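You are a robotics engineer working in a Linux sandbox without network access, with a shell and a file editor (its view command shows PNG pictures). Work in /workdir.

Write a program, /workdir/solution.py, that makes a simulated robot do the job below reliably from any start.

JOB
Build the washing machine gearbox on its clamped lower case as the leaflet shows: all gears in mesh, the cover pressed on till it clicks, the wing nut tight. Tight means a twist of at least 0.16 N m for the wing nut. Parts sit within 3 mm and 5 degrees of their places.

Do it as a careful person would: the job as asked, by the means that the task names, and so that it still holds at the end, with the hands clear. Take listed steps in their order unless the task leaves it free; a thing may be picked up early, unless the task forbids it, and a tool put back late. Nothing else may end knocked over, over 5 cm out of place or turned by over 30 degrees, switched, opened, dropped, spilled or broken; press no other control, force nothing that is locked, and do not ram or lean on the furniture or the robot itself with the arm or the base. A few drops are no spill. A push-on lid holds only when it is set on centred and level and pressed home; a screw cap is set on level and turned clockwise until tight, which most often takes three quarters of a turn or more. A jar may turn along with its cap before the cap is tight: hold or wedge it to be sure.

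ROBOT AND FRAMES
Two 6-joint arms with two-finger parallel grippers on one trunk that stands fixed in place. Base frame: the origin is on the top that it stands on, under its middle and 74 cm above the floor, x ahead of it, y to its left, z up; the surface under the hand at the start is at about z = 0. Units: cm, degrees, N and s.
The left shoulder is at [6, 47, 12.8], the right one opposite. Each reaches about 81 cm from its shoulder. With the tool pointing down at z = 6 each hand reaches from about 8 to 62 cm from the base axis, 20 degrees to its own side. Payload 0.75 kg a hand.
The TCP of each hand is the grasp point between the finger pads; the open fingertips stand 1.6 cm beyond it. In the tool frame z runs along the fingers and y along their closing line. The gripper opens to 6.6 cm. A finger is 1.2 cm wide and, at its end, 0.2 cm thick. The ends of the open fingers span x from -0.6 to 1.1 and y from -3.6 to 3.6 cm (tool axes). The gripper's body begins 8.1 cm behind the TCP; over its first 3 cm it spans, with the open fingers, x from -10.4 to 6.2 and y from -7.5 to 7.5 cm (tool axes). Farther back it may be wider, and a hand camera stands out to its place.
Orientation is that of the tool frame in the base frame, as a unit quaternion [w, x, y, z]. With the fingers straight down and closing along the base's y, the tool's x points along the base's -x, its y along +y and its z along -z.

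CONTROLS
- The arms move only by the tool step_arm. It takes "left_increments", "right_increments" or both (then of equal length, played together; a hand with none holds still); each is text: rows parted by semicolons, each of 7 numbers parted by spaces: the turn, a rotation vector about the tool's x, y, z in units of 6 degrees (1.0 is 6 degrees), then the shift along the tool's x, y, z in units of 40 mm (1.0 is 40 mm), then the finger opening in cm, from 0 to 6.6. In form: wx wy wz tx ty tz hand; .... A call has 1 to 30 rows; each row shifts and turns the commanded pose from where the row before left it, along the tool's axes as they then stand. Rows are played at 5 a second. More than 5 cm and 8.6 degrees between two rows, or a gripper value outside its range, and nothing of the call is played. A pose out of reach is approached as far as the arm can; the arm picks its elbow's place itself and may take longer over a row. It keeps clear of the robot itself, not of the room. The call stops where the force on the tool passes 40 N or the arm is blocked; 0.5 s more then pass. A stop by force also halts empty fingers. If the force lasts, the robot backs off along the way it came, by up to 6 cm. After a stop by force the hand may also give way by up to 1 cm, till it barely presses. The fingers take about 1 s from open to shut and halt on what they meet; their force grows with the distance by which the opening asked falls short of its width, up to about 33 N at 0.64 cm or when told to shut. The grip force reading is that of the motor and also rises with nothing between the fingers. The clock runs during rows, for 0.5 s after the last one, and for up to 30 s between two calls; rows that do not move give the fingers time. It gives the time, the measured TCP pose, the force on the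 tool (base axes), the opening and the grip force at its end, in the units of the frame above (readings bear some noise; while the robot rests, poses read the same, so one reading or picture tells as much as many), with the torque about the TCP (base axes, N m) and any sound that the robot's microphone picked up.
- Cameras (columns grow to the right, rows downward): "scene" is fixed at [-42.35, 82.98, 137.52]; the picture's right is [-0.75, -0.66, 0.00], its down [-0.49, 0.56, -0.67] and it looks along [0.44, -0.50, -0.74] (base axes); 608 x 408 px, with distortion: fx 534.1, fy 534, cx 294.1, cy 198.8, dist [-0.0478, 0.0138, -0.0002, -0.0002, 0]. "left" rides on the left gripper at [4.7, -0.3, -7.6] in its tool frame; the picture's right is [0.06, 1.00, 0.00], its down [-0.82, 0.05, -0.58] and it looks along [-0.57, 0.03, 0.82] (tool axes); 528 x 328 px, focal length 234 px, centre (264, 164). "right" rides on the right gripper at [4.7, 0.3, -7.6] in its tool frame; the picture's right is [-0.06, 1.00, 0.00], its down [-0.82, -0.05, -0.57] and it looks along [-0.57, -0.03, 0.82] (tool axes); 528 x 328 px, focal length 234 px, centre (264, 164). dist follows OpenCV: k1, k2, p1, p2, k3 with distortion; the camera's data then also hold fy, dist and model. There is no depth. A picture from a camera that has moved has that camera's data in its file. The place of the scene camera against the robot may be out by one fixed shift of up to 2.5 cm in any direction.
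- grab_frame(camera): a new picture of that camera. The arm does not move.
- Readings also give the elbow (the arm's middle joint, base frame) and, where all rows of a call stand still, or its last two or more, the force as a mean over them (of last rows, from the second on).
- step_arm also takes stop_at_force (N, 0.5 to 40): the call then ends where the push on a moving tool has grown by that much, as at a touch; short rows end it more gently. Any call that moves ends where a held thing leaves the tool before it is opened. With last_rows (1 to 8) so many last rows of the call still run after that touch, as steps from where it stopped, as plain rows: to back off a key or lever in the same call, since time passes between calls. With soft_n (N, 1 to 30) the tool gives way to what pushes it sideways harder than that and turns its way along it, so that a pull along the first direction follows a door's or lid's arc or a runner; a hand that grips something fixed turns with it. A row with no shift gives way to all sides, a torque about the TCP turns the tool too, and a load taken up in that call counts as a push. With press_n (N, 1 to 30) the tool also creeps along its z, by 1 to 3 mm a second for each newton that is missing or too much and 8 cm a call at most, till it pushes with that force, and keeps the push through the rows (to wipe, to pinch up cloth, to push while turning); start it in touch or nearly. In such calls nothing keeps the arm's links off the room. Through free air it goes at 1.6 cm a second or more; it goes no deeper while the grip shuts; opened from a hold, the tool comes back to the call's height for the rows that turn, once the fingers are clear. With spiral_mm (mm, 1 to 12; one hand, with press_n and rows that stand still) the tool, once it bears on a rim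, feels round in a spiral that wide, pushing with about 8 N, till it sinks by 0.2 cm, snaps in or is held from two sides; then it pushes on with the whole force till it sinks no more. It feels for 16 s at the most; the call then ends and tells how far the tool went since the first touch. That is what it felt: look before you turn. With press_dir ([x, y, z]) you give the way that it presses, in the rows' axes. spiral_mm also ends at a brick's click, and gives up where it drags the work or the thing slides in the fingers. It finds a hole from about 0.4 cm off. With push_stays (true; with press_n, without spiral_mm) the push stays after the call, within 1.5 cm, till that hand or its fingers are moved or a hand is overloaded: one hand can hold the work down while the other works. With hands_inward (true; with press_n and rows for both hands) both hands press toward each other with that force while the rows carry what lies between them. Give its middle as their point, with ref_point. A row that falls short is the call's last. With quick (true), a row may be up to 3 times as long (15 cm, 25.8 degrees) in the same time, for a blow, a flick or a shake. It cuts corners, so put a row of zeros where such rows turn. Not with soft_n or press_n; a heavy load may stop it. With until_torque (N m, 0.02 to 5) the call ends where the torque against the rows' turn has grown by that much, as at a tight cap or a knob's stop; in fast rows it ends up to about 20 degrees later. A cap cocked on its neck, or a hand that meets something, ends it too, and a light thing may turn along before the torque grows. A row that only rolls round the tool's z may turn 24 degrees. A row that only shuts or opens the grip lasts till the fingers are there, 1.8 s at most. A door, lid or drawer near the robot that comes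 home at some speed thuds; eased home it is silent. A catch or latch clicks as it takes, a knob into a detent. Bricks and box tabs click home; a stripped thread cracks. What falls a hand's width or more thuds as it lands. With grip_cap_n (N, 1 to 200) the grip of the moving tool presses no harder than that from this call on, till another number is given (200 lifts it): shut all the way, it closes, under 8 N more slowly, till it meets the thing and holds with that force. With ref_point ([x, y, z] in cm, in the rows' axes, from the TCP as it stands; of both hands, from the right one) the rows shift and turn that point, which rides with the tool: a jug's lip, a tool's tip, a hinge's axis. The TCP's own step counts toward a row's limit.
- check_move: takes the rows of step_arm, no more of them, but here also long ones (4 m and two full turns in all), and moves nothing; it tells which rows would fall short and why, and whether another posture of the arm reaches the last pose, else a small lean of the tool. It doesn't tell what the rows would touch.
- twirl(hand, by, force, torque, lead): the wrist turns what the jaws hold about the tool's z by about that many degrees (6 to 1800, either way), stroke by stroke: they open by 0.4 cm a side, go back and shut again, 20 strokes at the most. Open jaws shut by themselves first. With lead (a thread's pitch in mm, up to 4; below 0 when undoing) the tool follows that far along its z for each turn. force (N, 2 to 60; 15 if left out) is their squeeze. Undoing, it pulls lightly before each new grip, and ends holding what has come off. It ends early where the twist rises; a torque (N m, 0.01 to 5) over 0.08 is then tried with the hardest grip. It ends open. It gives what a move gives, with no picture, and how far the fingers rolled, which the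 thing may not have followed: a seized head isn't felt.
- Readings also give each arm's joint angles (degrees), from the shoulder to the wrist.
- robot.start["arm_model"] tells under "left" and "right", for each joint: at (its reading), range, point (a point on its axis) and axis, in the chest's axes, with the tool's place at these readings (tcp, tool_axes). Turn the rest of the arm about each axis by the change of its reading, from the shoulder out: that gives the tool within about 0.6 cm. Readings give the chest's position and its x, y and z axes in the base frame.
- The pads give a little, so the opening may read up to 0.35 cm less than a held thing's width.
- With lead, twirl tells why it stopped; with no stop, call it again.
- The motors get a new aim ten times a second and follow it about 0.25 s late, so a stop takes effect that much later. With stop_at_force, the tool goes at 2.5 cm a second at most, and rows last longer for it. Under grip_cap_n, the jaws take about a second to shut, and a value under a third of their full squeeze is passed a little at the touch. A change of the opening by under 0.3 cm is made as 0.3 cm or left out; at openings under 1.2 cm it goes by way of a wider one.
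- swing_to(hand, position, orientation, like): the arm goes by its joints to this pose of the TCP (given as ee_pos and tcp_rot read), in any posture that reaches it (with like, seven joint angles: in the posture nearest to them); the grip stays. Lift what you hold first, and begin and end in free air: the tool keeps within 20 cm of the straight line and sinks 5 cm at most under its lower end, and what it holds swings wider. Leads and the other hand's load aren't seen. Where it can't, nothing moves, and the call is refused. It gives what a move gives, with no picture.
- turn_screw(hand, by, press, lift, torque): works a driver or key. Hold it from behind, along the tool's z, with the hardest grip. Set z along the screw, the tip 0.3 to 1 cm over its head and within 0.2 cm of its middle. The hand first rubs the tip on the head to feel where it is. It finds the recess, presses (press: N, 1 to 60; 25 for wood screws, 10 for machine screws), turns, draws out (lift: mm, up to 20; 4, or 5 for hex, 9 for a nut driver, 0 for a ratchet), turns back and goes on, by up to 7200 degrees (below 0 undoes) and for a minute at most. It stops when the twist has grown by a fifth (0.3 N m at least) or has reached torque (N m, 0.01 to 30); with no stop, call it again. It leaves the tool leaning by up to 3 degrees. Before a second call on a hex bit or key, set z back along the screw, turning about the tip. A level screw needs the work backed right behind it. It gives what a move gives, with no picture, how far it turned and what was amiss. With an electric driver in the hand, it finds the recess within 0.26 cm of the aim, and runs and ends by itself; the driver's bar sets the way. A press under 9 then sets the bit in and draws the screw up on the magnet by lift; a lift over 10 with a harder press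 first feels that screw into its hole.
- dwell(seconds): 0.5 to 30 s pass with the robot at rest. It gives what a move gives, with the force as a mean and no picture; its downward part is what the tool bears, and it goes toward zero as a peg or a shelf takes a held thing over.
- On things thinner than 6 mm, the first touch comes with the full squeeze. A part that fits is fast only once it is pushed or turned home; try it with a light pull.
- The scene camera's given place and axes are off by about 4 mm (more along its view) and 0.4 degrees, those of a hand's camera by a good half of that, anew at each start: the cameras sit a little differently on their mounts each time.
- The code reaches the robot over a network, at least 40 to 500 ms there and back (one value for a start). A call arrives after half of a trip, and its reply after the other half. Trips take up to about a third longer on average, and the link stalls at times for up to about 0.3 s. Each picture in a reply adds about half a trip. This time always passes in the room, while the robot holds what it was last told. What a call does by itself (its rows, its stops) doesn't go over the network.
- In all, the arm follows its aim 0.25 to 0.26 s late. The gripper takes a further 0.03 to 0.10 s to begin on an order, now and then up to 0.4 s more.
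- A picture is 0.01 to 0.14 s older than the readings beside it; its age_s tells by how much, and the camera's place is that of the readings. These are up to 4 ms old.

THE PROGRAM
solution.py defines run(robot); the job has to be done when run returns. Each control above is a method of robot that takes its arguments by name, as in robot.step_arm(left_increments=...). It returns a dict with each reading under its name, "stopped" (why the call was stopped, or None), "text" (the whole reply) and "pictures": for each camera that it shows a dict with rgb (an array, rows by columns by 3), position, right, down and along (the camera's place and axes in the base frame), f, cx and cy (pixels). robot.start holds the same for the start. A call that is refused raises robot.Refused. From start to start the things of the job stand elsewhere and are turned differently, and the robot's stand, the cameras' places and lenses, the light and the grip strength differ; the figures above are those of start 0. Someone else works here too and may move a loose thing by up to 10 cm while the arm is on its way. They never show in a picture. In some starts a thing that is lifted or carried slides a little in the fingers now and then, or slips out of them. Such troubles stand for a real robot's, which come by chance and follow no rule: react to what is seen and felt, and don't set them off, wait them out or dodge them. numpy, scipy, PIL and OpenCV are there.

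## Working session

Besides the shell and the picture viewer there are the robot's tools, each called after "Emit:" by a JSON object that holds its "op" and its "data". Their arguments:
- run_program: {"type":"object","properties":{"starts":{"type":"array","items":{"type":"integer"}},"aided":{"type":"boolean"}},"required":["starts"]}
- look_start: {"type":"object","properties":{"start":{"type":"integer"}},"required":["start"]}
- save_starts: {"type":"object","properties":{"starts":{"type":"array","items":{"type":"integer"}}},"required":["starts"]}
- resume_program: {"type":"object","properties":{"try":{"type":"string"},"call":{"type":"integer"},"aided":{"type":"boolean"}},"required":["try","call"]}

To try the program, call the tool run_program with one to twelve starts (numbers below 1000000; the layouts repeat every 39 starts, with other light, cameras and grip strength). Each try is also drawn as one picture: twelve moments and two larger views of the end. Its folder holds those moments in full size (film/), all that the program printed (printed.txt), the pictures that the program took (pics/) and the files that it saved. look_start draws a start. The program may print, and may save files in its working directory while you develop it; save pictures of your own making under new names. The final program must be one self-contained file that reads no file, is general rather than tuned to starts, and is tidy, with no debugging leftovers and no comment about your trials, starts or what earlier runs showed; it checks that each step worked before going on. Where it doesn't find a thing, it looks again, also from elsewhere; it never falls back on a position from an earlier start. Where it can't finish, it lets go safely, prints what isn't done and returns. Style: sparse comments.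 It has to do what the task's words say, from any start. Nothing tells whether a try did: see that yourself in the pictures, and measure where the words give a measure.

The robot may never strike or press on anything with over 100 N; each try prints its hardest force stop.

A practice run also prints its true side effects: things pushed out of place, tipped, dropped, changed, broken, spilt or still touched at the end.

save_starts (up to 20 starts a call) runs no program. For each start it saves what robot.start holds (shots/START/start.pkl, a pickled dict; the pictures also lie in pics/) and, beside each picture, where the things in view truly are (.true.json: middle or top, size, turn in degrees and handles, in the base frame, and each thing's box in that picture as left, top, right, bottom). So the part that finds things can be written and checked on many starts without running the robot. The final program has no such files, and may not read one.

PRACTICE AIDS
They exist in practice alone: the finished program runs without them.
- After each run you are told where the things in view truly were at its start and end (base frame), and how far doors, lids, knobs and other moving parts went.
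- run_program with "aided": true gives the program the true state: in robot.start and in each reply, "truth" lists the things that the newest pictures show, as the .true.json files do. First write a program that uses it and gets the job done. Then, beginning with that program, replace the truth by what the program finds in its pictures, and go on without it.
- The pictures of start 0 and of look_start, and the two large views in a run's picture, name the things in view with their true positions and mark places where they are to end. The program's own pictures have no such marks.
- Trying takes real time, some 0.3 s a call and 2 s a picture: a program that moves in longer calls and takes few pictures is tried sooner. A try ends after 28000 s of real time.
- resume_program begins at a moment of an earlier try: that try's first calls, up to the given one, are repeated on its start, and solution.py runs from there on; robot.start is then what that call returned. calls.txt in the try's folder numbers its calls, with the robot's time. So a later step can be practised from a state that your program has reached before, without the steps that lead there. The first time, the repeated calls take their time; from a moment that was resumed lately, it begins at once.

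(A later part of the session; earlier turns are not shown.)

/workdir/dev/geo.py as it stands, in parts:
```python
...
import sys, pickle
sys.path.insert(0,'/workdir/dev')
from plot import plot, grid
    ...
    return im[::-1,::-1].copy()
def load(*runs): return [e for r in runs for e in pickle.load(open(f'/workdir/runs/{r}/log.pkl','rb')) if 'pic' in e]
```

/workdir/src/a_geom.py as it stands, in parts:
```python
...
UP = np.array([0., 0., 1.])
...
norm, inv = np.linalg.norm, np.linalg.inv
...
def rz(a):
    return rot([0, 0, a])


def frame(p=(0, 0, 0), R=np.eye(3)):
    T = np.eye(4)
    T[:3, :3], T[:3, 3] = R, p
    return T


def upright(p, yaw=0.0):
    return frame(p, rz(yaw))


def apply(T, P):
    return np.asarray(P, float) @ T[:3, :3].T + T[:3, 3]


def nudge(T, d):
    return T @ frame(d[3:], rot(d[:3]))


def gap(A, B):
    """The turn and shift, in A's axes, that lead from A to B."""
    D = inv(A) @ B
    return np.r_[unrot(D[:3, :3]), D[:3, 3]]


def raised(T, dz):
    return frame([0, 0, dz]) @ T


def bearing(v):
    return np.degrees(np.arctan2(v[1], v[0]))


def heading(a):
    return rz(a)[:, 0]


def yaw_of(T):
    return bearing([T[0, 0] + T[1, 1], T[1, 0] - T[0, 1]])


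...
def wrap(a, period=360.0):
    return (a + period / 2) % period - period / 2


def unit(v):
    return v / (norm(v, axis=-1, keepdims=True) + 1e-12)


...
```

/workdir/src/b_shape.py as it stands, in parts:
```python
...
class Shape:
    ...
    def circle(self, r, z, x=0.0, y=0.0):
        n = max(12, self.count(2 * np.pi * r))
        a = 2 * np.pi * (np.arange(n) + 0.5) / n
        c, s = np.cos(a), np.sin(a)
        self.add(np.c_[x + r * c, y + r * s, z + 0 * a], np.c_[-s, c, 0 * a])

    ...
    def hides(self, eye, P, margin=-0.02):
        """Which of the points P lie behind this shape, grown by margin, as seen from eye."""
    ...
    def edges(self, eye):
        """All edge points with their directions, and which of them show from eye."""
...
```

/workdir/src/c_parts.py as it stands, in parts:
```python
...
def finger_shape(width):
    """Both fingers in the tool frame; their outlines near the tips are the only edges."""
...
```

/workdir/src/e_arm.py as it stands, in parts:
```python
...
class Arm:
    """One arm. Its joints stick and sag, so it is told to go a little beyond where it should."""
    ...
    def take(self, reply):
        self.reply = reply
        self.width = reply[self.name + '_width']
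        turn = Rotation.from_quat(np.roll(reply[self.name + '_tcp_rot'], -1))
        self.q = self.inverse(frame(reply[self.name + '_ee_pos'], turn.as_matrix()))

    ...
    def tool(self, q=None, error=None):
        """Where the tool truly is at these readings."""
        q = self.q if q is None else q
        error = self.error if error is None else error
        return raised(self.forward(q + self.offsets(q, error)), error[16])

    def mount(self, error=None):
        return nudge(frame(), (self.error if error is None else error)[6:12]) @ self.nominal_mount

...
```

View /workdir/tmp/a.png

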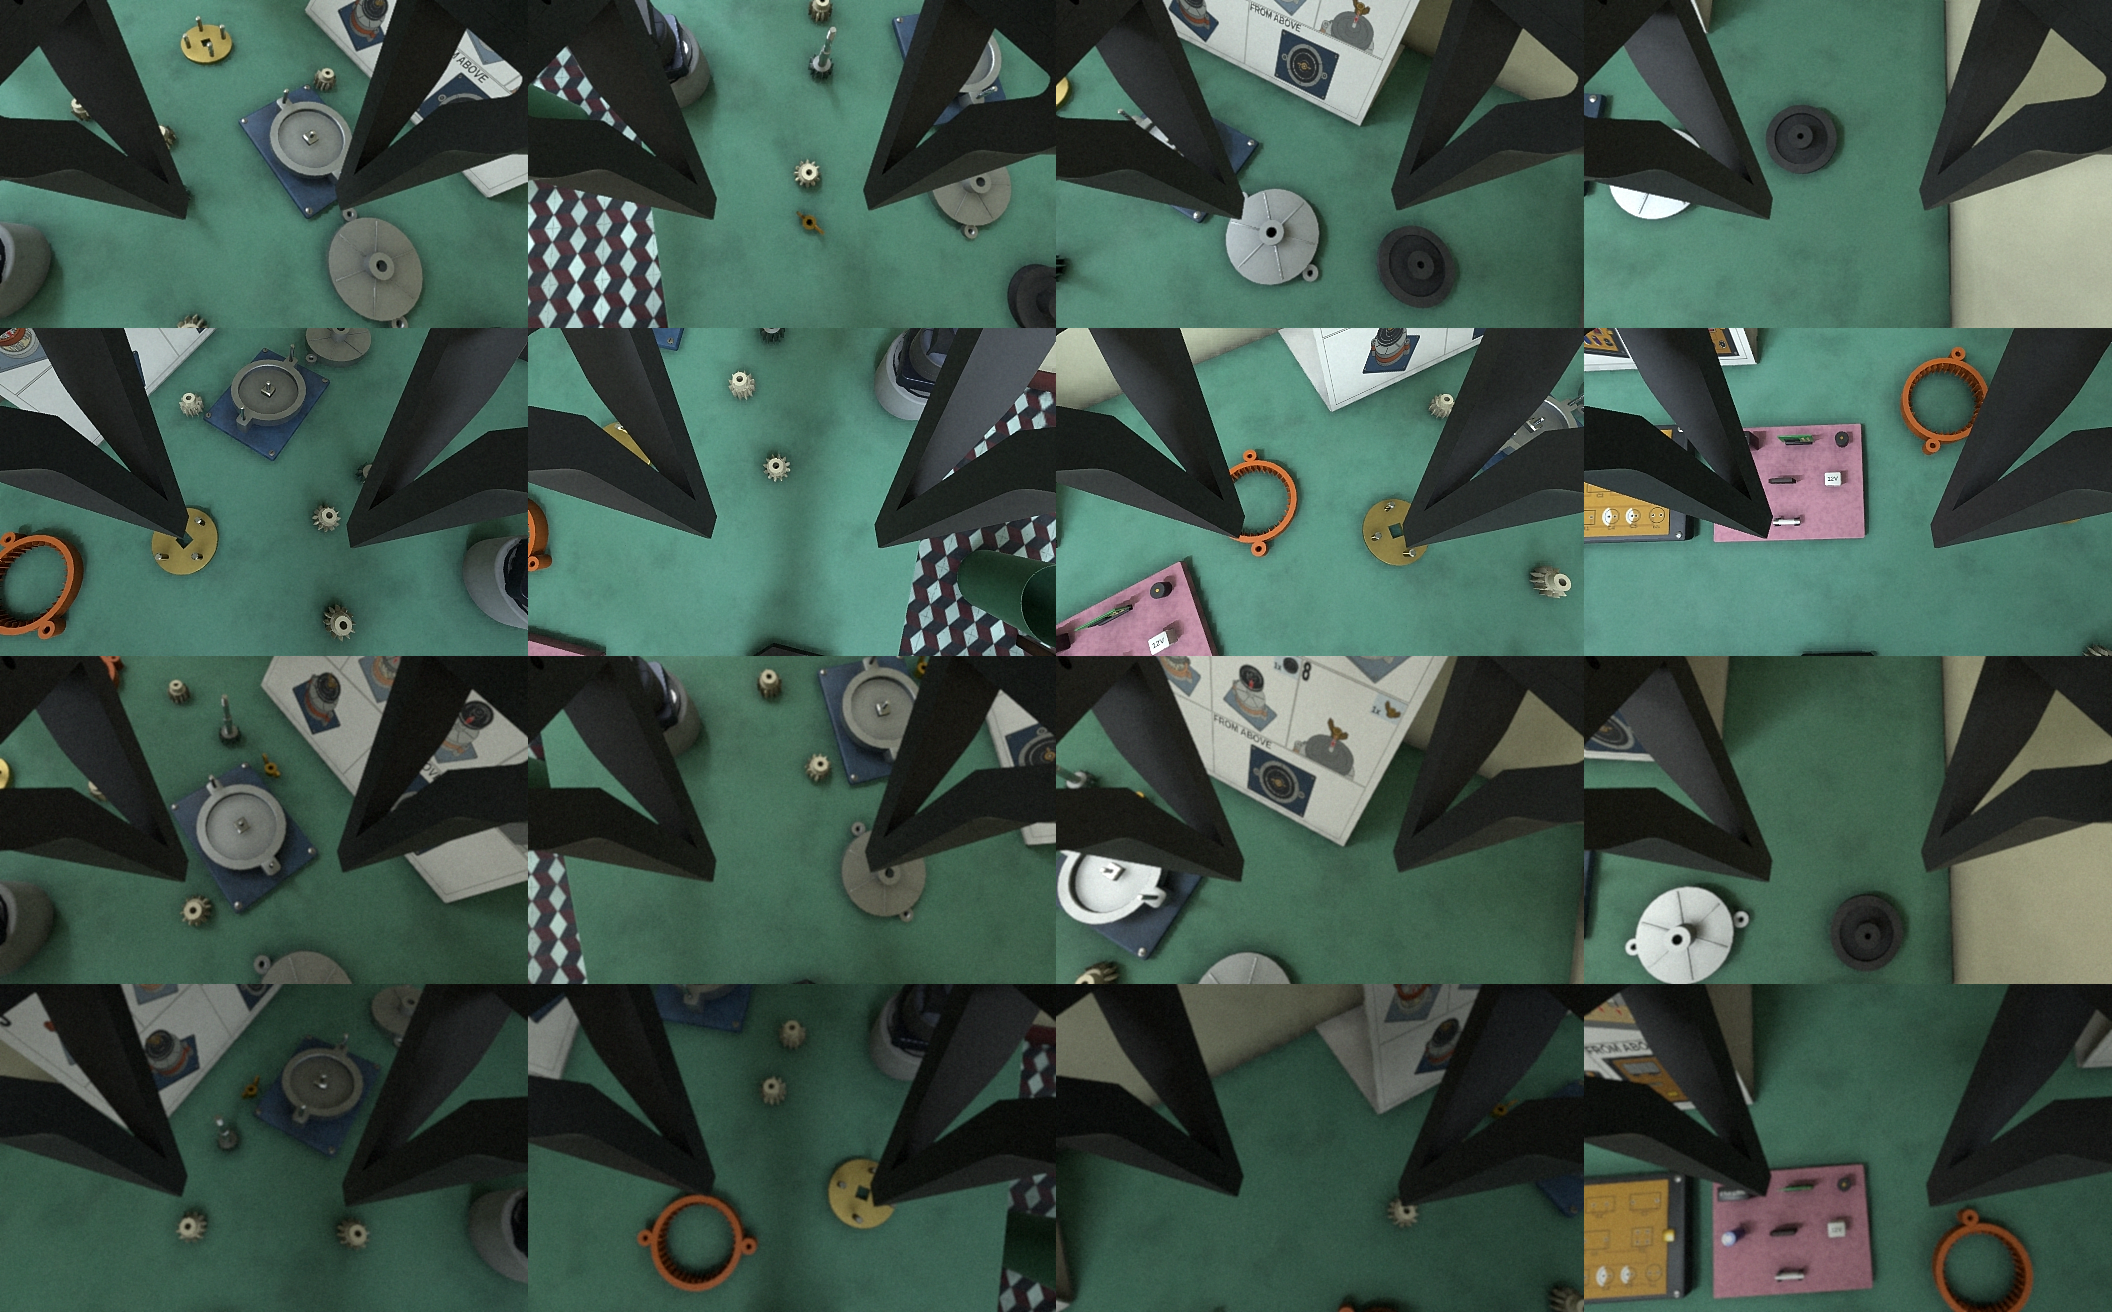

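```bash
cd /workdir && cat >> src/c_parts.py <<'EOF'


class Kind:
    """faces: circles (radius, height) on the part's flat tops. tint: their log red/green, blue/green
    and brightness against the bench, and the spread of each. period: its symmetry in degrees."""

    def __init__(self, name, build, radius, height, period, faces, tint):
        self.name, self.radius, self.height, self.period = name, radius, height, period
        self.shape, self.round = build(True), build(False)
        self.level = faces[0][1]
        self.skin = np.array([r * heading(a) + z * UP for r, z in faces for a in range(15, 360, 30)])
        self.around = np.array([(radius + 0.6) * heading(a) for a in range(0, 360, 20)])
        self.tint = np.reshape(tint, (2, 3))


GREY = 0.5, 0.2, 0.3, 0.2, 0.2, 0.9
CASE = Kind('lower case', case_shape, 10.5, 5.4, 180, [(4.95, 2.8), (3.0, 2.05)], GREY)
DRIVE = Kind('square drive', drive_shape, 1.2, 1.9, 90, [(0.55, 0.62)], GREY)
CARRIER = Kind('planet carrier', carrier_shape, 4.2, 3.1, 90, [(3.8, 0.78), (1.9, 0.78)],
               (0.65, -0.5, 0.3, 0.22, 0.35, 0.9))
PLANET = Kind('planet gear', planet_shape, 1.7, 2.4, 30, [(0.65, 2.4)], (0.55, 0.05, 0.5, 0.2, 0.2, 0.5))
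SUN = Kind('sun gear shaft', sun_shape, 1.7, 8.0, 30, [(0.9, 1.6)], (0.45, 0.2, 0.0, 0.22, 0.2, 1.2))
RING = Kind('ring gear', ring_shape, 7.2, 1.6, 180, [(5.13, 1.6)], (1.25, -0.45, -0.1, 0.5, 0.6, 1.0))
COVER = Kind('cover', cover_shape, 7.2, 2.7, 180, [(5.0, 1.3), (3.0, 1.3)], GREY)
PULLEY = Kind('belt pulley', pulley_shape, 4.5, 2.2, 1, [(4.0, 1.15), (1.0, 2.2)],
              (0.5, 0.25, -0.75, 0.2, 0.2, 0.55))
NUT = Kind('wing nut', nut_shape, 2.1, 2.2, 180, [(0.64, 1.2)], (0.7, -0.9, 0.1, 0.3, 0.65, 1.0))
KINDS = CASE, RING, COVER, PULLEY, CARRIER, PLANET, NUT, SUN
EOF
cat > src/d_view.py <<'EOF'


# ---------------------------------------------------------------- pictures

class Fit:
    """A pose, how well the picture pins it down, and the share of the model's edges that were found."""

    def __init__(self, pose, information=None, score=0.0, length=0.0):
        self.pose, self.information, self.score, self.length = pose, information, score, length


class View:
    """One picture of a hand camera. A body is a list of shapes, each with its pose in the body."""

    def __init__(self, picture, arm):
        self.arm, self.q, self.width = arm, arm.q, arm.width
        self.f, self.centre = picture['f'], np.array([picture['cx'], picture['cy']]) - 0.5
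        self.rgb = picture['rgb'].astype(np.float32)
        self.size = np.array(self.rgb.shape[1::-1])
        self.fingers = finger_shape(self.width)
        self.screens = []
        self.place()
        smooth = cv2.GaussianBlur(20 * np.sqrt(self.rgb + 10), (0, 0), 0.6)
        self.gx, self.gy = (cv2.Scharr(smooth, -1, *d) / 32 for d in ((1, 0), (0, 1)))
        xx, xy, yy = ((a * b).sum(2) for a, b in itertools.combinations_with_replacement((self.gx, self.gy), 2))
        self.faint = max(2.0, 2.6 * np.sqrt(np.percentile(xx + yy, 40)))
        strength = (xx + yy) / (xx + yy + (1.3 * self.faint) ** 2)
        self.slants = np.stack([
            cv2.GaussianBlur(((c * c * xx + 2 * c * s * xy + s * s * yy) / (xx + yy + 1e-3)) ** 4 * strength, (0, 0), 1.0)
            for c, s, _ in (heading(a).astype(np.float32) for a in range(0, 180, 15))])
        red, green, blue = np.log(cv2.GaussianBlur(self.rgb, (0, 0), 0.8) + 3).transpose(2, 0, 1)
        self.colour = np.dstack([red - green, blue - green, green])

    def place(self):
        self.tool = self.arm.tool(self.q)
        self.camera = self.tool @ self.arm.mount()
        self.eye = self.camera[:3, 3]

    def pixels(self, P):
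        C = (P - self.eye) @ self.camera[:3, :3]
        return self.centre + self.f * C[..., :2] / np.maximum(C[..., 2:], 0.1)

    def on_level(self, uv, z):
        ray = np.concatenate([(uv - self.centre) / self.f, 1 + 0 * uv[..., :1]], -1) @ self.camera[:3, :3].T
        return self.eye + ray * (z - self.eye[2]) / np.minimum(ray[..., 2:], -0.05)

    def shows(self, P):
        uv = self.pixels(P)
        on = ((uv > 3) & (uv < self.size - 4)).all(1)
        for shape, T in [(self.fingers, self.tool)] + self.screens:
            on[on] = ~shape.hides(apply(inv(T), self.eye), apply(inv(T), P[on]), 0.15)
        return on

    def outline(self, body, T, screened=True):
        """The body's edge points that show, in its frame, each with the piece of edge it stands for."""
        eye = apply(inv(T), self.eye)
        points, pieces = [], []
        for i, (shape, at) in enumerate(body):
            P, D, on = shape.edges(apply(inv(at), eye))
            P, D = apply(at, P), shape.step * D @ at[:3, :3].T
            for other, there in body[:i] + body[i + 1:]:
                on[on] = ~other.hides(apply(inv(there), eye), apply(inv(there), P[on]))
            if screened:
                on[on] = self.shows(apply(T, P[on]))
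            points.append(P[on])
            pieces.append(D[on])
        return np.vstack(points), np.vstack(pieces)

    def project(self, P, D, T):
        uv = self.pixels(apply(T, P))
        along = self.pixels(apply(T, P + D)) - uv
        return uv, unit(along)[:, ::-1] * [-1, 1], np.minimum(norm(along, axis=1) / 4, 1)

    def crossings(self, uv, normal, sigma):
        """For each point, the way to the picture's edge across it, and how sure that is."""
        steps = np.arange(-np.ceil(6 * sigma) - 1, np.ceil(6 * sigma) + 2) / 2
        Q = (uv[:, None] + steps[:, None] * normal[:, None]).astype(np.float32)
        gx, gy = (cv2.remap(g, Q[..., 0], Q[..., 1], cv2.INTER_CUBIC) for g in (self.gx, self.gy))
        nx, ny = normal.T[:, :, None, None]
        across, along = norm(gx * nx + gy * ny, axis=2), norm(gy * nx - gx * ny, axis=2)[:, 1:-1]
        a, b, c = across[:, :-2], across[:, 1:-1], across[:, 2:]
        peak = (b > a) & (b >= c)
        at = steps[1:-1] + 0.25 * peak * (a - c) / np.minimum(a - 2 * b + c, -1e-6)
        odds = peak * b ** 4 / (b ** 4 + self.faint ** 4)
        odds = odds * np.exp(-(2 * along / (b + 1e-6)) ** 2 - 0.5 * (at / sigma) ** 2)
        total = odds.sum(1)
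        return (odds * at).sum(1) / (total + 1e-9), 1.3 * total / (total + 0.3)

    def search(self, body, poses, reach, screened=True):
        """The poses, each slid sideways by up to reach pixels to where it matches best; best first."""
        slants = np.pad(self.slants, ((0, 0), (reach, reach), (reach, reach)))
        found = []
        for T in poses:
            P, D = self.outline(body, T, screened)
            if len(P) < 10:
                continue
            uv, normal, weight = self.project(P, D, T)
            bins = np.round(bearing(normal.T) / 15).astype(int) % 12
            corner = np.clip(np.round(uv), 0, self.size - 1).astype(int)
            votes = sum(w * slants[k, v:v + 2 * reach + 1, u:u + 2 * reach + 1]
                        for k, (u, v), w in zip(bins, corner, weight)) / (weight.sum() + 2)
            row, column = np.unravel_index(votes.argmax(), votes.shape)
            middle = apply(T, P.mean(0))
            shift = self.on_level(self.pixels(middle) + [column - reach, row - reach], middle[2]) - middle
            found.append((votes.max(), frame(shift) @ T))
        return [T for _, T in sorted(found, key=lambda pair: -pair[0])]

    def fit(self, body, T, expected, covariance, sigmas=(2.2, 1.5, 1.0, 0.7, 0.6), screened=True):
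        prior = inv(covariance)
        for k, sigma in enumerate(np.repeat(sigmas, 3)):
            if k % 4 == 0:
                P, D = self.outline(body, T, screened)
                if len(P) < 10:
                    return Fit(T)
            uv, normal, weight = self.project(P, D, T)
            way, sure = self.crossings(uv, normal, sigma)
            J = np.array([((self.pixels(apply(nudge(T, 1e-3 * e), P)) - uv) * normal).sum(1)
                          for e in np.eye(6)]) / 1e-3
            weighted = J * weight * sure / sigma ** 2
            information = weighted @ J.T
            T = nudge(T, np.linalg.solve(information + prior, weighted @ way + prior @ gap(T, expected)))
        fit = Fit(T, information, weight @ sure / (weight.sum() + 1), 4 * weight.sum())
        fit.drawn = uv, sure #dbg
        return fit

    def match(self, kind, T, covariance):
        """Find a part near T, however it is turned: first its round edges, then the rest."""
        spread = np.sqrt(np.diag(covariance))
        scale = self.f / norm(T[:3, 3] - self.eye)
        reach = int(np.clip(2.5 * max(spread[3:5]) * scale + 3, 6, 36))
        step = 1.5 * self.f / (scale ** 2 * kind.radius)
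        depths = step * np.arange(-int(2 * spread[5] / step), int(2 * spread[5] / step) + 1)
        plain, whole = [(kind.round, frame())], [(kind.shape, frame())]
        turn = max(2.0, min(kind.period / 6, 110 / (scale * kind.radius)))
        fits = [Fit(T)]
        for start in self.search(plain, [raised(T, dz) for dz in depths], reach)[:1]:
            start = self.fit(plain, start, T, covariance, (2.2, 1.2)).pose
            turned = [start @ frame(R=rz(a)) for a in np.arange(-kind.period / 2, kind.period / 2, turn)]
            for start in self.search(whole, turned, 2)[:2]:
                Z = rz(yaw_of(inv(T) @ start))
                both = np.kron(np.eye(2), Z)
                fits.append(self.fit(whole, start, T @ frame(R=Z), both.T @ covariance @ both + np.diag([0, 0, 25, 0, 0, 0]),
                                     (1.5, 1.0, 0.7, 0.6)))
        return max(fits, key=lambda fit: fit.score)

    def bench_colour(self):
        """The commonest hue of the picture beside the fingers, and its brightness."""
        uv = np.mgrid[4:self.size[0] - 4:5, 4:self.size[1] - 4:5].reshape(2, -1).T
        uv = uv[self.shows(self.on_level(uv, 0))]
        colours = self.colour[uv[:, 1], uv[:, 0]]
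        near = norm(colours[::20, None, :2] - colours[:, :2], axis=2) < 0.1
        return np.median(colours[near[near.sum(1).argmax()]], axis=0)

    def likeness(self, tint):
        return np.exp(-0.5 * (((self.colour - self.arm.bench - tint[0]) / tint[1]) ** 2).sum(2) ** 2)

    def sample(self, layer, P):
        uv = np.clip(np.round(self.pixels(P)), 0, self.size - 1).astype(int)
        return layer[uv[..., 1], uv[..., 0]]

    def candidates(self, kinds):
        """Places on the bench that have a part's colour, with the bench's colour round them."""
        grid = np.mgrid[0:self.size[1]:2, 0:self.size[0]:2][::-1].transpose(1, 2, 0)
        clear = self.shows(self.on_level(grid, 0).reshape(-1, 3)).reshape(grid.shape[:2])
        clear = np.kron(clear, np.ones((2, 2), np.float32))
        bench = clear * self.likeness([[0, 0, -0.2], [0.25, 0.25, 1.2]])
        for kind in kinds:
            like = clear * self.likeness(kind.tint)
            skip = 1 if kind.radius < 3 else 2
            places = self.on_level(grid[::skip, ::skip], kind.level).reshape(-1, 3) * [1, 1, 0]
            places = places[norm(places - self.eye, axis=1) < 2 * self.eye[2]]
            score = np.ones(len(places))
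            for layer, points in ((like, kind.skin), (bench, kind.around)):
                hits, seen = self.sample(np.dstack([layer, clear]), places[:, None] + points).mean(1).T
                score = score * hits / np.maximum(seen, 0.6)
                places, score = places[score > 0.3], score[score > 0.3]
            for _ in range(6 if kind.radius < 3 else 2):
                if len(score):
                    best = places[score.argmax()]
                    self.colour_score = score.max() #dbg
                    yield kind, best
                    apart = norm(places - best, axis=1) > 1.3 * kind.radius
                    places, score = places[apart], score[apart]

    def coloured(self, kind, T):
        P = apply(T, kind.skin)
        on = self.shows(P) & ~kind.shape.hides(apply(inv(T), self.eye), kind.skin)
        return self.sample(self.likeness(kind.tint), P[on]).sum() / max(on.sum(), len(on) / 3)
EOF
cat > src/f_bench.py <<'EOF'


# ---------------------------------------------------------------- what stands where

class Thing:
    def __init__(self, kind, bench, slots):
        self.kind, self.bench, self.slots = kind, bench, slots
        self.evidence = 0.0

    @property
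    def pose(self):
        x, y, yaw = self.bench.state[self.slots]
        return upright([x, y, 0], yaw)

    def distance(self, p):
        return norm(self.pose[:2, 3] - p[:2])


class Bench:
    """A Kalman filter over the arms' errors and the places of the things on the bench."""

    UNMODELLED = np.diag([0.25, 0.25, 0.12, 0.035, 0.035, 0.06]) ** 2

    def __init__(self, arms):
        n = len(Arm.SPREAD)
        self.slots = {arm: n * k + np.arange(n) for k, arm in enumerate(arms)}
        self.state = np.zeros(n * len(arms))
        self.covariance = np.diag(np.tile(Arm.SPREAD, len(arms)) ** 2)
        self.things = []

    def add(self, kind, T, spread=3.0):
        thing = Thing(kind, self, len(self.state) + np.arange(3))
        self.state = np.r_[self.state, T[:2, 3], yaw_of(T)]
        self.covariance = np.pad(self.covariance, (0, 3))
        self.covariance[thing.slots, thing.slots] = spread ** 2, spread ** 2, 100
        self.things.append(thing)
        return thing

    def loosen(self, thing, shift, turn):
        self.covariance[thing.slots, thing.slots] += shift ** 2, shift ** 2, turn ** 2

    def jacobian(self, view, T, thing=None):
        """How a thing at T would seem displaced in this view, for each entry of the state."""
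        arm, J = view.arm, np.zeros((6, len(self.state)))
        for slot, e in zip(self.slots[arm], arm.error + 1e-3 * np.eye(len(arm.error))):
            J[:, slot] = gap(T, view.camera @ inv(arm.tool(view.q, e) @ arm.mount(e)) @ T) / 1e-3
        if thing:
            J[3:, thing.slots[:2]], J[2, thing.slots[2]] = T[:2, :3].T, 1
        return J

    def doubt(self, view, T, thing=None):
        J = self.jacobian(view, T, thing)
        return 2 * J @ self.covariance @ J.T + 4 * self.UNMODELLED

    def correct(self, view, J, surprise, noise):
        gain = self.covariance @ J.T @ inv(J @ self.covariance @ J.T + noise)
        self.state = self.state + gain @ surprise
        self.covariance = self.covariance - gain @ J @ self.covariance
        self.covariance = (self.covariance + self.covariance.T) / 2
        slots = self.slots[view.arm]
        self.covariance[slots[:6], slots[:6]] += 0.015 ** 2
        for arm, slots in self.slots.items():
            arm.error = self.state[slots]
        view.place()

    def update(self, view, thing, fit):
        """Take in a sighting. The fit's pose is brought in line with the corrected camera."""
        seen = inv(view.camera) @ fit.pose
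        period = thing.kind.period
        self.state[thing.slots[2]] += period * np.round(yaw_of(inv(thing.pose) @ fit.pose) / period)
        if period == 1:
            self.loosen(thing, 0, 10)
        J, surprise = self.jacobian(view, thing.pose, thing), gap(thing.pose, fit.pose)
        sight = inv(fit.pose) @ np.r_[view.eye, 1]
        blur = np.r_[0, 0, 0, sight[:3]] * 0.25 * norm(sight[:3]) / (view.f * min(thing.kind.radius, 5))
        noise = inv(fit.information / 2 + 1e-3 * np.eye(6)) + self.UNMODELLED + np.outer(blur, blur)

        def misfit():
            return surprise @ np.linalg.solve(J @ self.covariance @ J.T + noise, surprise)

        note('update', kind=thing.kind.name, surprise=surprise, misfit=misfit()) #dbg
        if misfit() > 25 and thing.kind is not CASE:
            self.loosen(thing, 3, 30)
        self.correct(view, J, surprise, noise * max(1, misfit() / 12))
        thing.evidence += fit.score ** 2
        fit.pose = view.camera @ seen

    def sight_fingers(self, view):
        """The fingertips in the picture tell how the camera sits on its mount."""
        body, loose = [(view.fingers, frame())], np.diag([0.2, 0.2, 0.2, 0.4, 0.4, 0.4]) ** 2
        starts = [view.tool @ frame([0, 0, z]) for z in np.arange(-0.6, 0.7, 0.2)]
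        fit = view.fit(body, view.search(body, starts, 30, False)[0], view.tool, loose, screened=False)
        note('fit', kind='fingers', fit=fit.__dict__.copy(), rel=gap(fit.pose, view.tool)) #dbg
        if fit.score > 0.55:
            J = np.eye(len(self.state))[self.slots[view.arm][6:12]]
            noise = inv(fit.information + inv(loose)) + np.diag([0.3, 0.3, 0.2, 0.04, 0.03, 0.05]) ** 2
            self.correct(view, J, gap(fit.pose, view.tool), noise)

    def check(self, view, kind, T, doubt):
        fit = view.match(kind, T, doubt)
        off = gap(T, fit.pose @ frame(R=rz(-yaw_of(inv(T) @ fit.pose))))
        stands = np.all(abs(off[[0, 1, 5]]) < 3 * np.sqrt(np.diag(doubt))[[0, 1, 5]] + [1, 1, 0.1])
        colour = view.coloured(kind, fit.pose)
        note('fit', kind=kind.name, fit=fit.__dict__.copy(), colour=colour, stands=stands, T=T, doubt=doubt) #dbg
        return fit if stands and fit.score > kind.least and colour > 0.3 else None

    def locate(self, view, thing):
        doubt = self.doubt(view, thing.pose, thing) + np.diag([0, 0, 0, 0.3, 0.3, 0]) ** 2
        fit = self.check(view, thing.kind, thing.pose, doubt)
        if fit:
            self.update(view, thing, fit)
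        return fit

    def scan(self, view, kinds):
        """Find things of these kinds anywhere in the view, and enter them."""
        found = []
        for kind, place in view.candidates(kinds):
            T = frame(place)
            slack = np.diag([0, 0, 0, 1, 1, 0]) * (0.3 + 0.08 * kind.radius) ** 2
            fit = self.check(view, kind, T, self.doubt(view, T) + slack)
            if fit:
                found.append((kind, fit, inv(view.camera) @ fit.pose))
        entered = []
        for kind, fit, seen in sorted(found, key=lambda f: -f[1].score - (f[0].radius > 3)):
            fit.pose = view.camera @ seen
            p = fit.pose[:3, 3]
            if any(t.distance(p) < 0.6 * (t.kind.radius + kind.radius) for t in entered):
                continue
            known = [t for t in self.things if t.kind is kind and t not in entered
                     and t.distance(p) < 1.7 + 2 * np.sqrt(np.diag(self.doubt(view, t.pose, t))[3:5].sum())]
            thing = min(known, key=lambda t: t.distance(p)) if known else self.add(kind, fit.pose)
            self.update(view, thing, fit)
            entered.append(thing)
        return entered
EOF
sed -i 's/        self.level = faces\[0\]\[1\]/        self.level = faces[0][1]\n        self.least = 0.35/' src/c_parts.py
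cat > dev/off.py <<'EOF'
"""offline helpers"""
import sys,glob,pickle,time
sys.path.insert(0,'/workdir/dev')
from plot import plot,grid
for f in sorted(glob.glob('/workdir/src/*.py')): exec(compile(open(f).read(),f,'exec'))
np.set_printoptions(precision=2,suppress=True,linewidth=200)
LOG=[]
def note(tag,**k): LOG.append(dict(tag=tag,**k))
def load(r): return pickle.load(open(glob.glob(f'/workdir/runs/{r}/log.pkl')[0],'rb'))
class Fake:
    def __init__(s,L): s.start=L[0]['start']
def draw(rgb,fit,size=300,label='',whole=False):
    if 'drawn' not in fit: return np.zeros((size,size,3),np.uint8)
    uv,w=fit['drawn']; lo=np.clip(uv.min(0)-10,0,[500,300]).astype(int); hi=np.clip(uv.max(0)+11,lo+10,[528,328]).astype(int)
    if whole: lo,hi=np.array([0,0]),np.array([528,328])
    sc=size/max(hi-lo)
    im=(255*(rgb[lo[1]:hi[1],lo[0]:hi[0],::-1]/255.)**.7).astype(np.uint8); im=cv2.resize(im,None,fx=sc,fy=sc,interpolation=cv2.INTER_CUBIC)
    for p,ww in zip(uv,w): cv2.circle(im,tuple(np.round((p-lo+.5)*sc-.5).astype(int).tolist()),int(sc>2.5),(255,0,0) if ww>.5 else (0,0,255),-1)
    im=im[::-1,::-1].copy(); cv2.putText(im,label,(2,13),0,.45,(255,255,255),1); return im
EOF
cat > tmp/h2.py <<'EOF'
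import sys; sys.path.insert(0,'dev')
from off import *
rows=[]
for s in map(int,sys.argv[1:]):
    L=load(f'010_start{s}'); rb=Fake(L); arms={n:Arm(rb,n) for n in('right','left')}; B=Bench(list(arms.values()))
    truth={(t['name'],*t['centre']):t for e in L if e['tag']=='pic' for t in e['truth']}.values()
    t0=time.time()
    for e in L:
        if e['tag']=='call': arms[e['arm']].take(e['reply'])
        if e['tag']=='pic':
            A=arms[e['cam']]; v=View(e['pic'],A); n=len(LOG)
            if not hasattr(A,'bench'): A.bench=v.bench_colour()
            B.sight_fingers(v); B.scan(v,KINDS)
            for l in LOG[n:]:
                if l['tag']=='fit' and l['kind']!='fingers':
                    d=min([norm(l['fit']['pose'][:2,3]-t['centre'][:2]) for t in truth if l['kind'] in t['name']]+[99])
                    rows.append((l['kind'],d<3,round(l['fit']['score'],2),round(l['colour'],2),l['stands']))
                if l['tag']=='update' and l['misfit']>20: print('   misfit',l['kind'],l['surprise'],round(l['misfit']))
    print(s,'time %.1f'%(time.time()-t0),'fing',[round(l['fit']['score'],2).item() for l in LOG if l.get('kind')=='fingers'][-8:])
    for A in arms.values(): print('  ',A.error,A.bench)
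    for t in B.things:
        c=[x for x in truth if t.kind.name in x['name']]; x=min(c,key=lambda x:t.distance(np.array(x['centre']))) if c else dict(centre=[0,0],yaw=0)
        print('  %s %s %.0f e%.1f;'%(t.kind.name[:8],t.pose[:2,3]-x['centre'][:2],wrap(yaw_of(t.pose)-x['yaw'],t.kind.period),t.evidence),end='')
    print()
for k in KINDS:
    for ok in (True,False): print(k.name,ok,' '.join('%d/%d%s'%(100*r[2],10*r[3],'' if r[4] else '!') for r in sorted([r for r in rows if r[0]==k.name and r[1]==ok],key=lambda r:-r[2])[:None if ok or k is CASE else 14]))
EOF
python3 tmp/h2.py 2 3 8 9 11 15
```

```text
   misfit belt pulley [ 0.02  0.24  0.07  0.91 -0.51  0.1 ] 63
   misfit cover [  0.7   -1.71 -23.13  -0.02  -0.13   0.95] 570
2 time 35.9 fing [0.83, 0.9, 0.81, 0.88, 0.85, 0.87, 0.83, 0.86]
   [ 1.32 -0.25  0.9  -1.93 -1.95  0.51 -0.09 -0.09  0.03  0.22 -0.04 -0.52  0.25 -0.04  0.07 -0.14 -0.  ] [-0.44 -0.15  4.82]
   [ 0.75  0.02  0.83 -0.69  1.63 -0.32 -0.17  0.01  0.1  -0.12  0.11 -0.   -0.16 -0.    0.07 -0.1   0.01] [-0.47 -0.13  4.74]
  planet c [-0.48  0.26] 1 e2.1;  lower ca [38.54 -5.68] -89 e1.3;  cover [ 0.96 -0.94] -23 e2.0;  planet g [-0.28  0.42] -14 e1.1;  belt pul [0.28 0.35] -0 e1.6;  wing nut [-0.01 -0.04] 1 e0.5;  planet g [-0.1   0.06] -14 e0.3;  sun gear [-0.29  0.08] 3 e0.3;  planet g [-0.32  0.05] -14 e1.6;  ring gea [-0.6   0.39] 0 e1.2;  planet g [-0.41  0.02] -14 e0.9;  cover [-37.02  20.5 ] 50 e0.2;  wing nut [39.78 53.65] -78 e0.1;  planet c [-1.91 59.15] 31 e0.2;  wing nut [19.37 95.65] -75 e0.2;  wing nut [17.68 92.65] -2 e0.2;
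   misfit lower case [-3.3  -3.95 -0.    0.    0.    2.61] 75
3 time 39.1 fing [0.87, 0.87, 0.84, 0.85, 0.85, 0.9, 0.86, 0.86]
   [ 0.35  0.18  0.93 -0.95  0.32 -2.06 -0.    0.    0.07  0.32 -0.11 -0.26 -0.09  0.02  0.06 -0.42  0.01] [-0.41 -0.23  4.67]
   [ 0.02 -0.14  0.84 -0.74  0.31  1.96  0.06 -0.04 -0.02  0.09 -0.08 -0.24  0.04 -0.01  0.09  0.04 -0.  ] [-0.41 -0.24  4.84]
  planet c [-0.51 -0.15] -0 e2.3;  lower ca [ 28.14 -21.16] 90 e2.7;  ring gea [-0.51 -0.19] -0 e1.2;  wing nut [-0.56 -0.19] -0 e1.0;  planet g [-0.64 -0.15] 14 e1.0;  planet g [-0.58 -0.17] -15 e0.7;  planet g [-0.49 -0.21] 15 e1.5;  planet g [-0.55 -0.23] -14 e1.3;  belt pul [-0.53 -0.22] -0 e0.8;  cover [-0.53 -0.16] -0 e1.2;  wing nut [1.03 6.8 ] 53 e0.1;  lower ca [ 50.72 -12.66] -90 e0.1;  sun gear [-0.51 -0.17] -1 e0.7;
8 time 38.5 fing [0.89, 0.92, 0.88, 0.9, 0.86, 0.9, 0.87, 0.82]
   [ 0.85  0.81 -0.47 -0.64 -2.75 -0.88  0.01 -0.08 -0.03  0.06  0.17 -0.45 -0.    0.13 -0.04  0.01  0.01] [-0.36 -0.22  4.54]
   [ 0.69  0.04  0.64 -0.64 -0.57 -2.95 -0.05 -0.08 -0.01 -0.04 -0.19  0.09  0.09  0.01  0.06 -0.01 -0.  ] [-0.39 -0.21  4.61]
  lower ca [ 34.37 -10.6 ] -89 e1.2;  planet c [0.34 0.29] 1 e1.1;  ring gea [0.11 0.31] 0 e1.4;  wing nut [0.86 0.53] 1 e0.9;  planet g [0.69 0.21] -14 e0.6;  sun gear [0.25 0.16] 1 e1.3;  planet g [0.42 0.32] -14 e0.5;  planet g [0.47 0.16] -14 e1.6;  cover [0.83 0.04] 1 e0.7;  planet g [0.4 0. ] -15 e1.0;  belt pul [1.27 0.32] 0 e0.8;
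9 time 39.1 fing [0.85, 0.84, 0.84, 0.84, 0.83, 0.88, 0.87, 0.84]
   [ 1.07  0.18  0.79 -2.75 -1.54  0.22  0.09 -0.05 -0.11  0.15  0.08 -0.14 -0.12  0.03  0.07 -0.07 -0.01] [-0.43 -0.19  4.77]
   [ 1.6  -0.12  1.24 -4.55 -1.04  0.43 -0.17 -0.1   0.13 -0.18 -0.15 -0.27 -0.26 -0.02  0.11 -0.14 -0.  ] [-0.46 -0.17  4.82]
  planet c [-0.03 -0.19] -0 e2.1;  lower ca [ 33.82 -21.11] -90 e2.1;  ring gea [-0.14 -0.15] 1 e1.1;  planet g [-0.07 -0.23] -15 e1.4;  sun gear [ 0.06 -0.19] 1 e0.8;  sun gear [34.11 18.45] 2 e0.1;  cover [ 0.2  -0.11] 1 e2.1;  wing nut [ 0.16 -0.22] -1 e0.6;  planet g [ 0.15 -0.11] -15 e1.0;  planet g [ 0.17 -0.19] -14 e0.9;  planet g [ 0.11 -0.22] 15 e0.7;  belt pul [ 0.26 -0.  ] 0 e0.8;  wing nut [19.16 85.33] -59 e0.2;
11 time 34.8 fing [0.9, 0.89, 0.81, 0.87, 0.88, 0.84, 0.87, 0.8]
   [ 0.1   0.24  0.64 -0.59  0.99  2.07 -0.07 -0.07  0.13 -0.13 -0.01 -0.5  -0.21  0.04  0.06 -0.16  0.02] [-0.41 -0.21  4.5 ]
   [-0.62  0.14  0.71  0.67  0.02  1.98 -0.09 -0.1  -0.16 -0.11 -0.   -0.11  0.13  0.02  0.06 -0.23  0.01] [-0.45 -0.19  4.42]
  lower ca [28.12 -6.06] -90 e1.4;  wing nut [-0.56 -0.06] 0 e0.7;  planet g [-0.6  -0.11] -15 e0.9;  planet g [-0.58 -0.06] 15 e0.7;  sun gear [-0.61 -0.16] -1 e0.2;  cover [-0.59 -0.1 ] -0 e0.9;  planet g [-0.52 -0.11] -15 e0.4;  belt pul [-0.66 -0.06] -0 e0.6;  planet g [-0.53 -0.11] -15 e0.4;  planet c [-0.5  -0.03] -0 e0.8;  ring gea [-0.36 -0.08] -0 e0.5;
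15 time 36.1 fing [0.87, 0.85, 0.83, 0.85, 0.9, 0.92, 0.9, 0.89]
   [-0.7   0.13  0.65  0.35  0.87  0.08 -0.09  0.01  0.12 -0.08 -0.21 -0.11 -0.07  0.02  0.06 -0.11  0.01] [-0.4  -0.23  4.75]
   [-1.13  0.27  0.04  1.21 -1.86 -6.12  0.   -0.04 -0.2   0.06  0.1  -0.27  0.07  0.05  0.01  0.02 -0.  ] [-0.42 -0.21  4.7 ]
  planet c [-0.13 -0.43] -1 e1.8;  lower ca [ 38.52 -16.24] 89 e1.2;  wing nut [-0.25 -0.14] -1 e1.0;  planet g [-0.06 -0.18] 14 e0.3;  planet g [ 0.06 -0.35] -15 e0.9;  sun gear [-0.1  -0.31] 2 e0.8;  belt pul [-0.35 -0.04] -0 e1.6;  cover [-0.42 -0.35] -1 e1.9;  planet g [-0.32 -0.12] -15 e1.0;  planet g [-0.01 -0.17] 14 e0.5;  ring gea [ 0.33 -0.69] -0 e0.3;  wing nut [10.09 87.19] -82 e0.1;
lower case True 
lower case False 84/4 84/7 84/9 83/3 82/8 82/6 82/4 80/4 79/8 79/9 78/8 77/7 75/8 74/8 70/9 61/4 37/7 36/5 34/4 34/3 33/2 32/3 32/8 32/1 31/2 31/9 30/5 30/3 30/5 28/5 28/4 28/2 27/0 27/5 25/3 25/6 25/7 25/6 25/5 25/2 24/7 24/3 23/7 23/7 23/0 23/6 22/9 22/8 22/5 22/9 21/6 21/6 21/4 20/4 20/7 20/3 19/6 19/6 19/8 18/9 18/7 18/6 18/3 16/8 16/7 16/7 14/4 12/8
ring gear True 67/7 66/9 64/9 64/9 63/9 62/8 62/9 60/9 60/9 59/9 57/8 56/9 54/9 52/9 50/9 47/9
ring gear False 
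cover True 88/8 83/8 82/8 82/8 82/4 81/5 81/8 81/5 80/5 75/6 73/5 72/5 72/7 63/6 42/3
cover False 62/0 51/6 45/8 45/6 44/8 44/0 43/0 42/3 42/9! 42/0 41/8 41/8 38/2 36/1
belt pulley True 90/7 89/8 89/7 89/6 89/6 87/7 81/7 80/7 40/3
belt pulley False 25/3
planet carrier True 89/8 89/8 88/4 87/8 86/9 85/7 84/9 83/9 82/9 81/8 78/7 78/7 76/9 74/9 73/8
planet carrier False 41/7 38/6 34/7 32/7 28/9 27/7 26/4 24/4 20/10
planet gear True 69/8 69/9 68/9 67/9 66/9 66/9 65/9 65/9 65/9 64/9 64/9 64/9 64/8 64/8 63/9 62/9 62/9 62/9 61/9 61/7 60/9 60/8 60/9 59/9 59/8 59/8 59/9 59/9 59/8 57/9 57/9 57/9 57/0 57/9 56/9 56/9 56/9 56/9 56/9 56/9 56/9 56/9 56/9 55/9 55/9 55/9 55/8 55/9 55/6 55/8 55/9 54/9 54/7 54/9 54/8 54/9 54/9 53/9 53/9 53/9 51/5 50/9 48/9 48/6 47/9 47/9 47/7 46/9 46/8 45/8 42/8 41/5 25/3
planet gear False 39/0 38/0 37/0 34/0 34/6 34/6 33/0 32/0 31/0 30/0 30/0 28/0 28/1 28/6
wing nut True 79/8 75/9 75/9 72/8 70/9 70/2 70/9 67/9 60/9 60/9 55/8
wing nut False 52/0 45/5 44/6 43/0 43/5 40/8 40/0 39/6 37/3 37/3 37/4 36/3 36/3 36/0
sun gear shaft True 65/9 64/9 64/6 60/8 54/9 54/7 52/9 51/7 51/9 50/9 48/7 46/8 45/6 44/8 32/7
sun gear shaft False 56/3 51/5 49/5 43/6 42/6 42/5 41/6 41/5 40/6 38/5 37/4 37/6 34/0 34/5
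```

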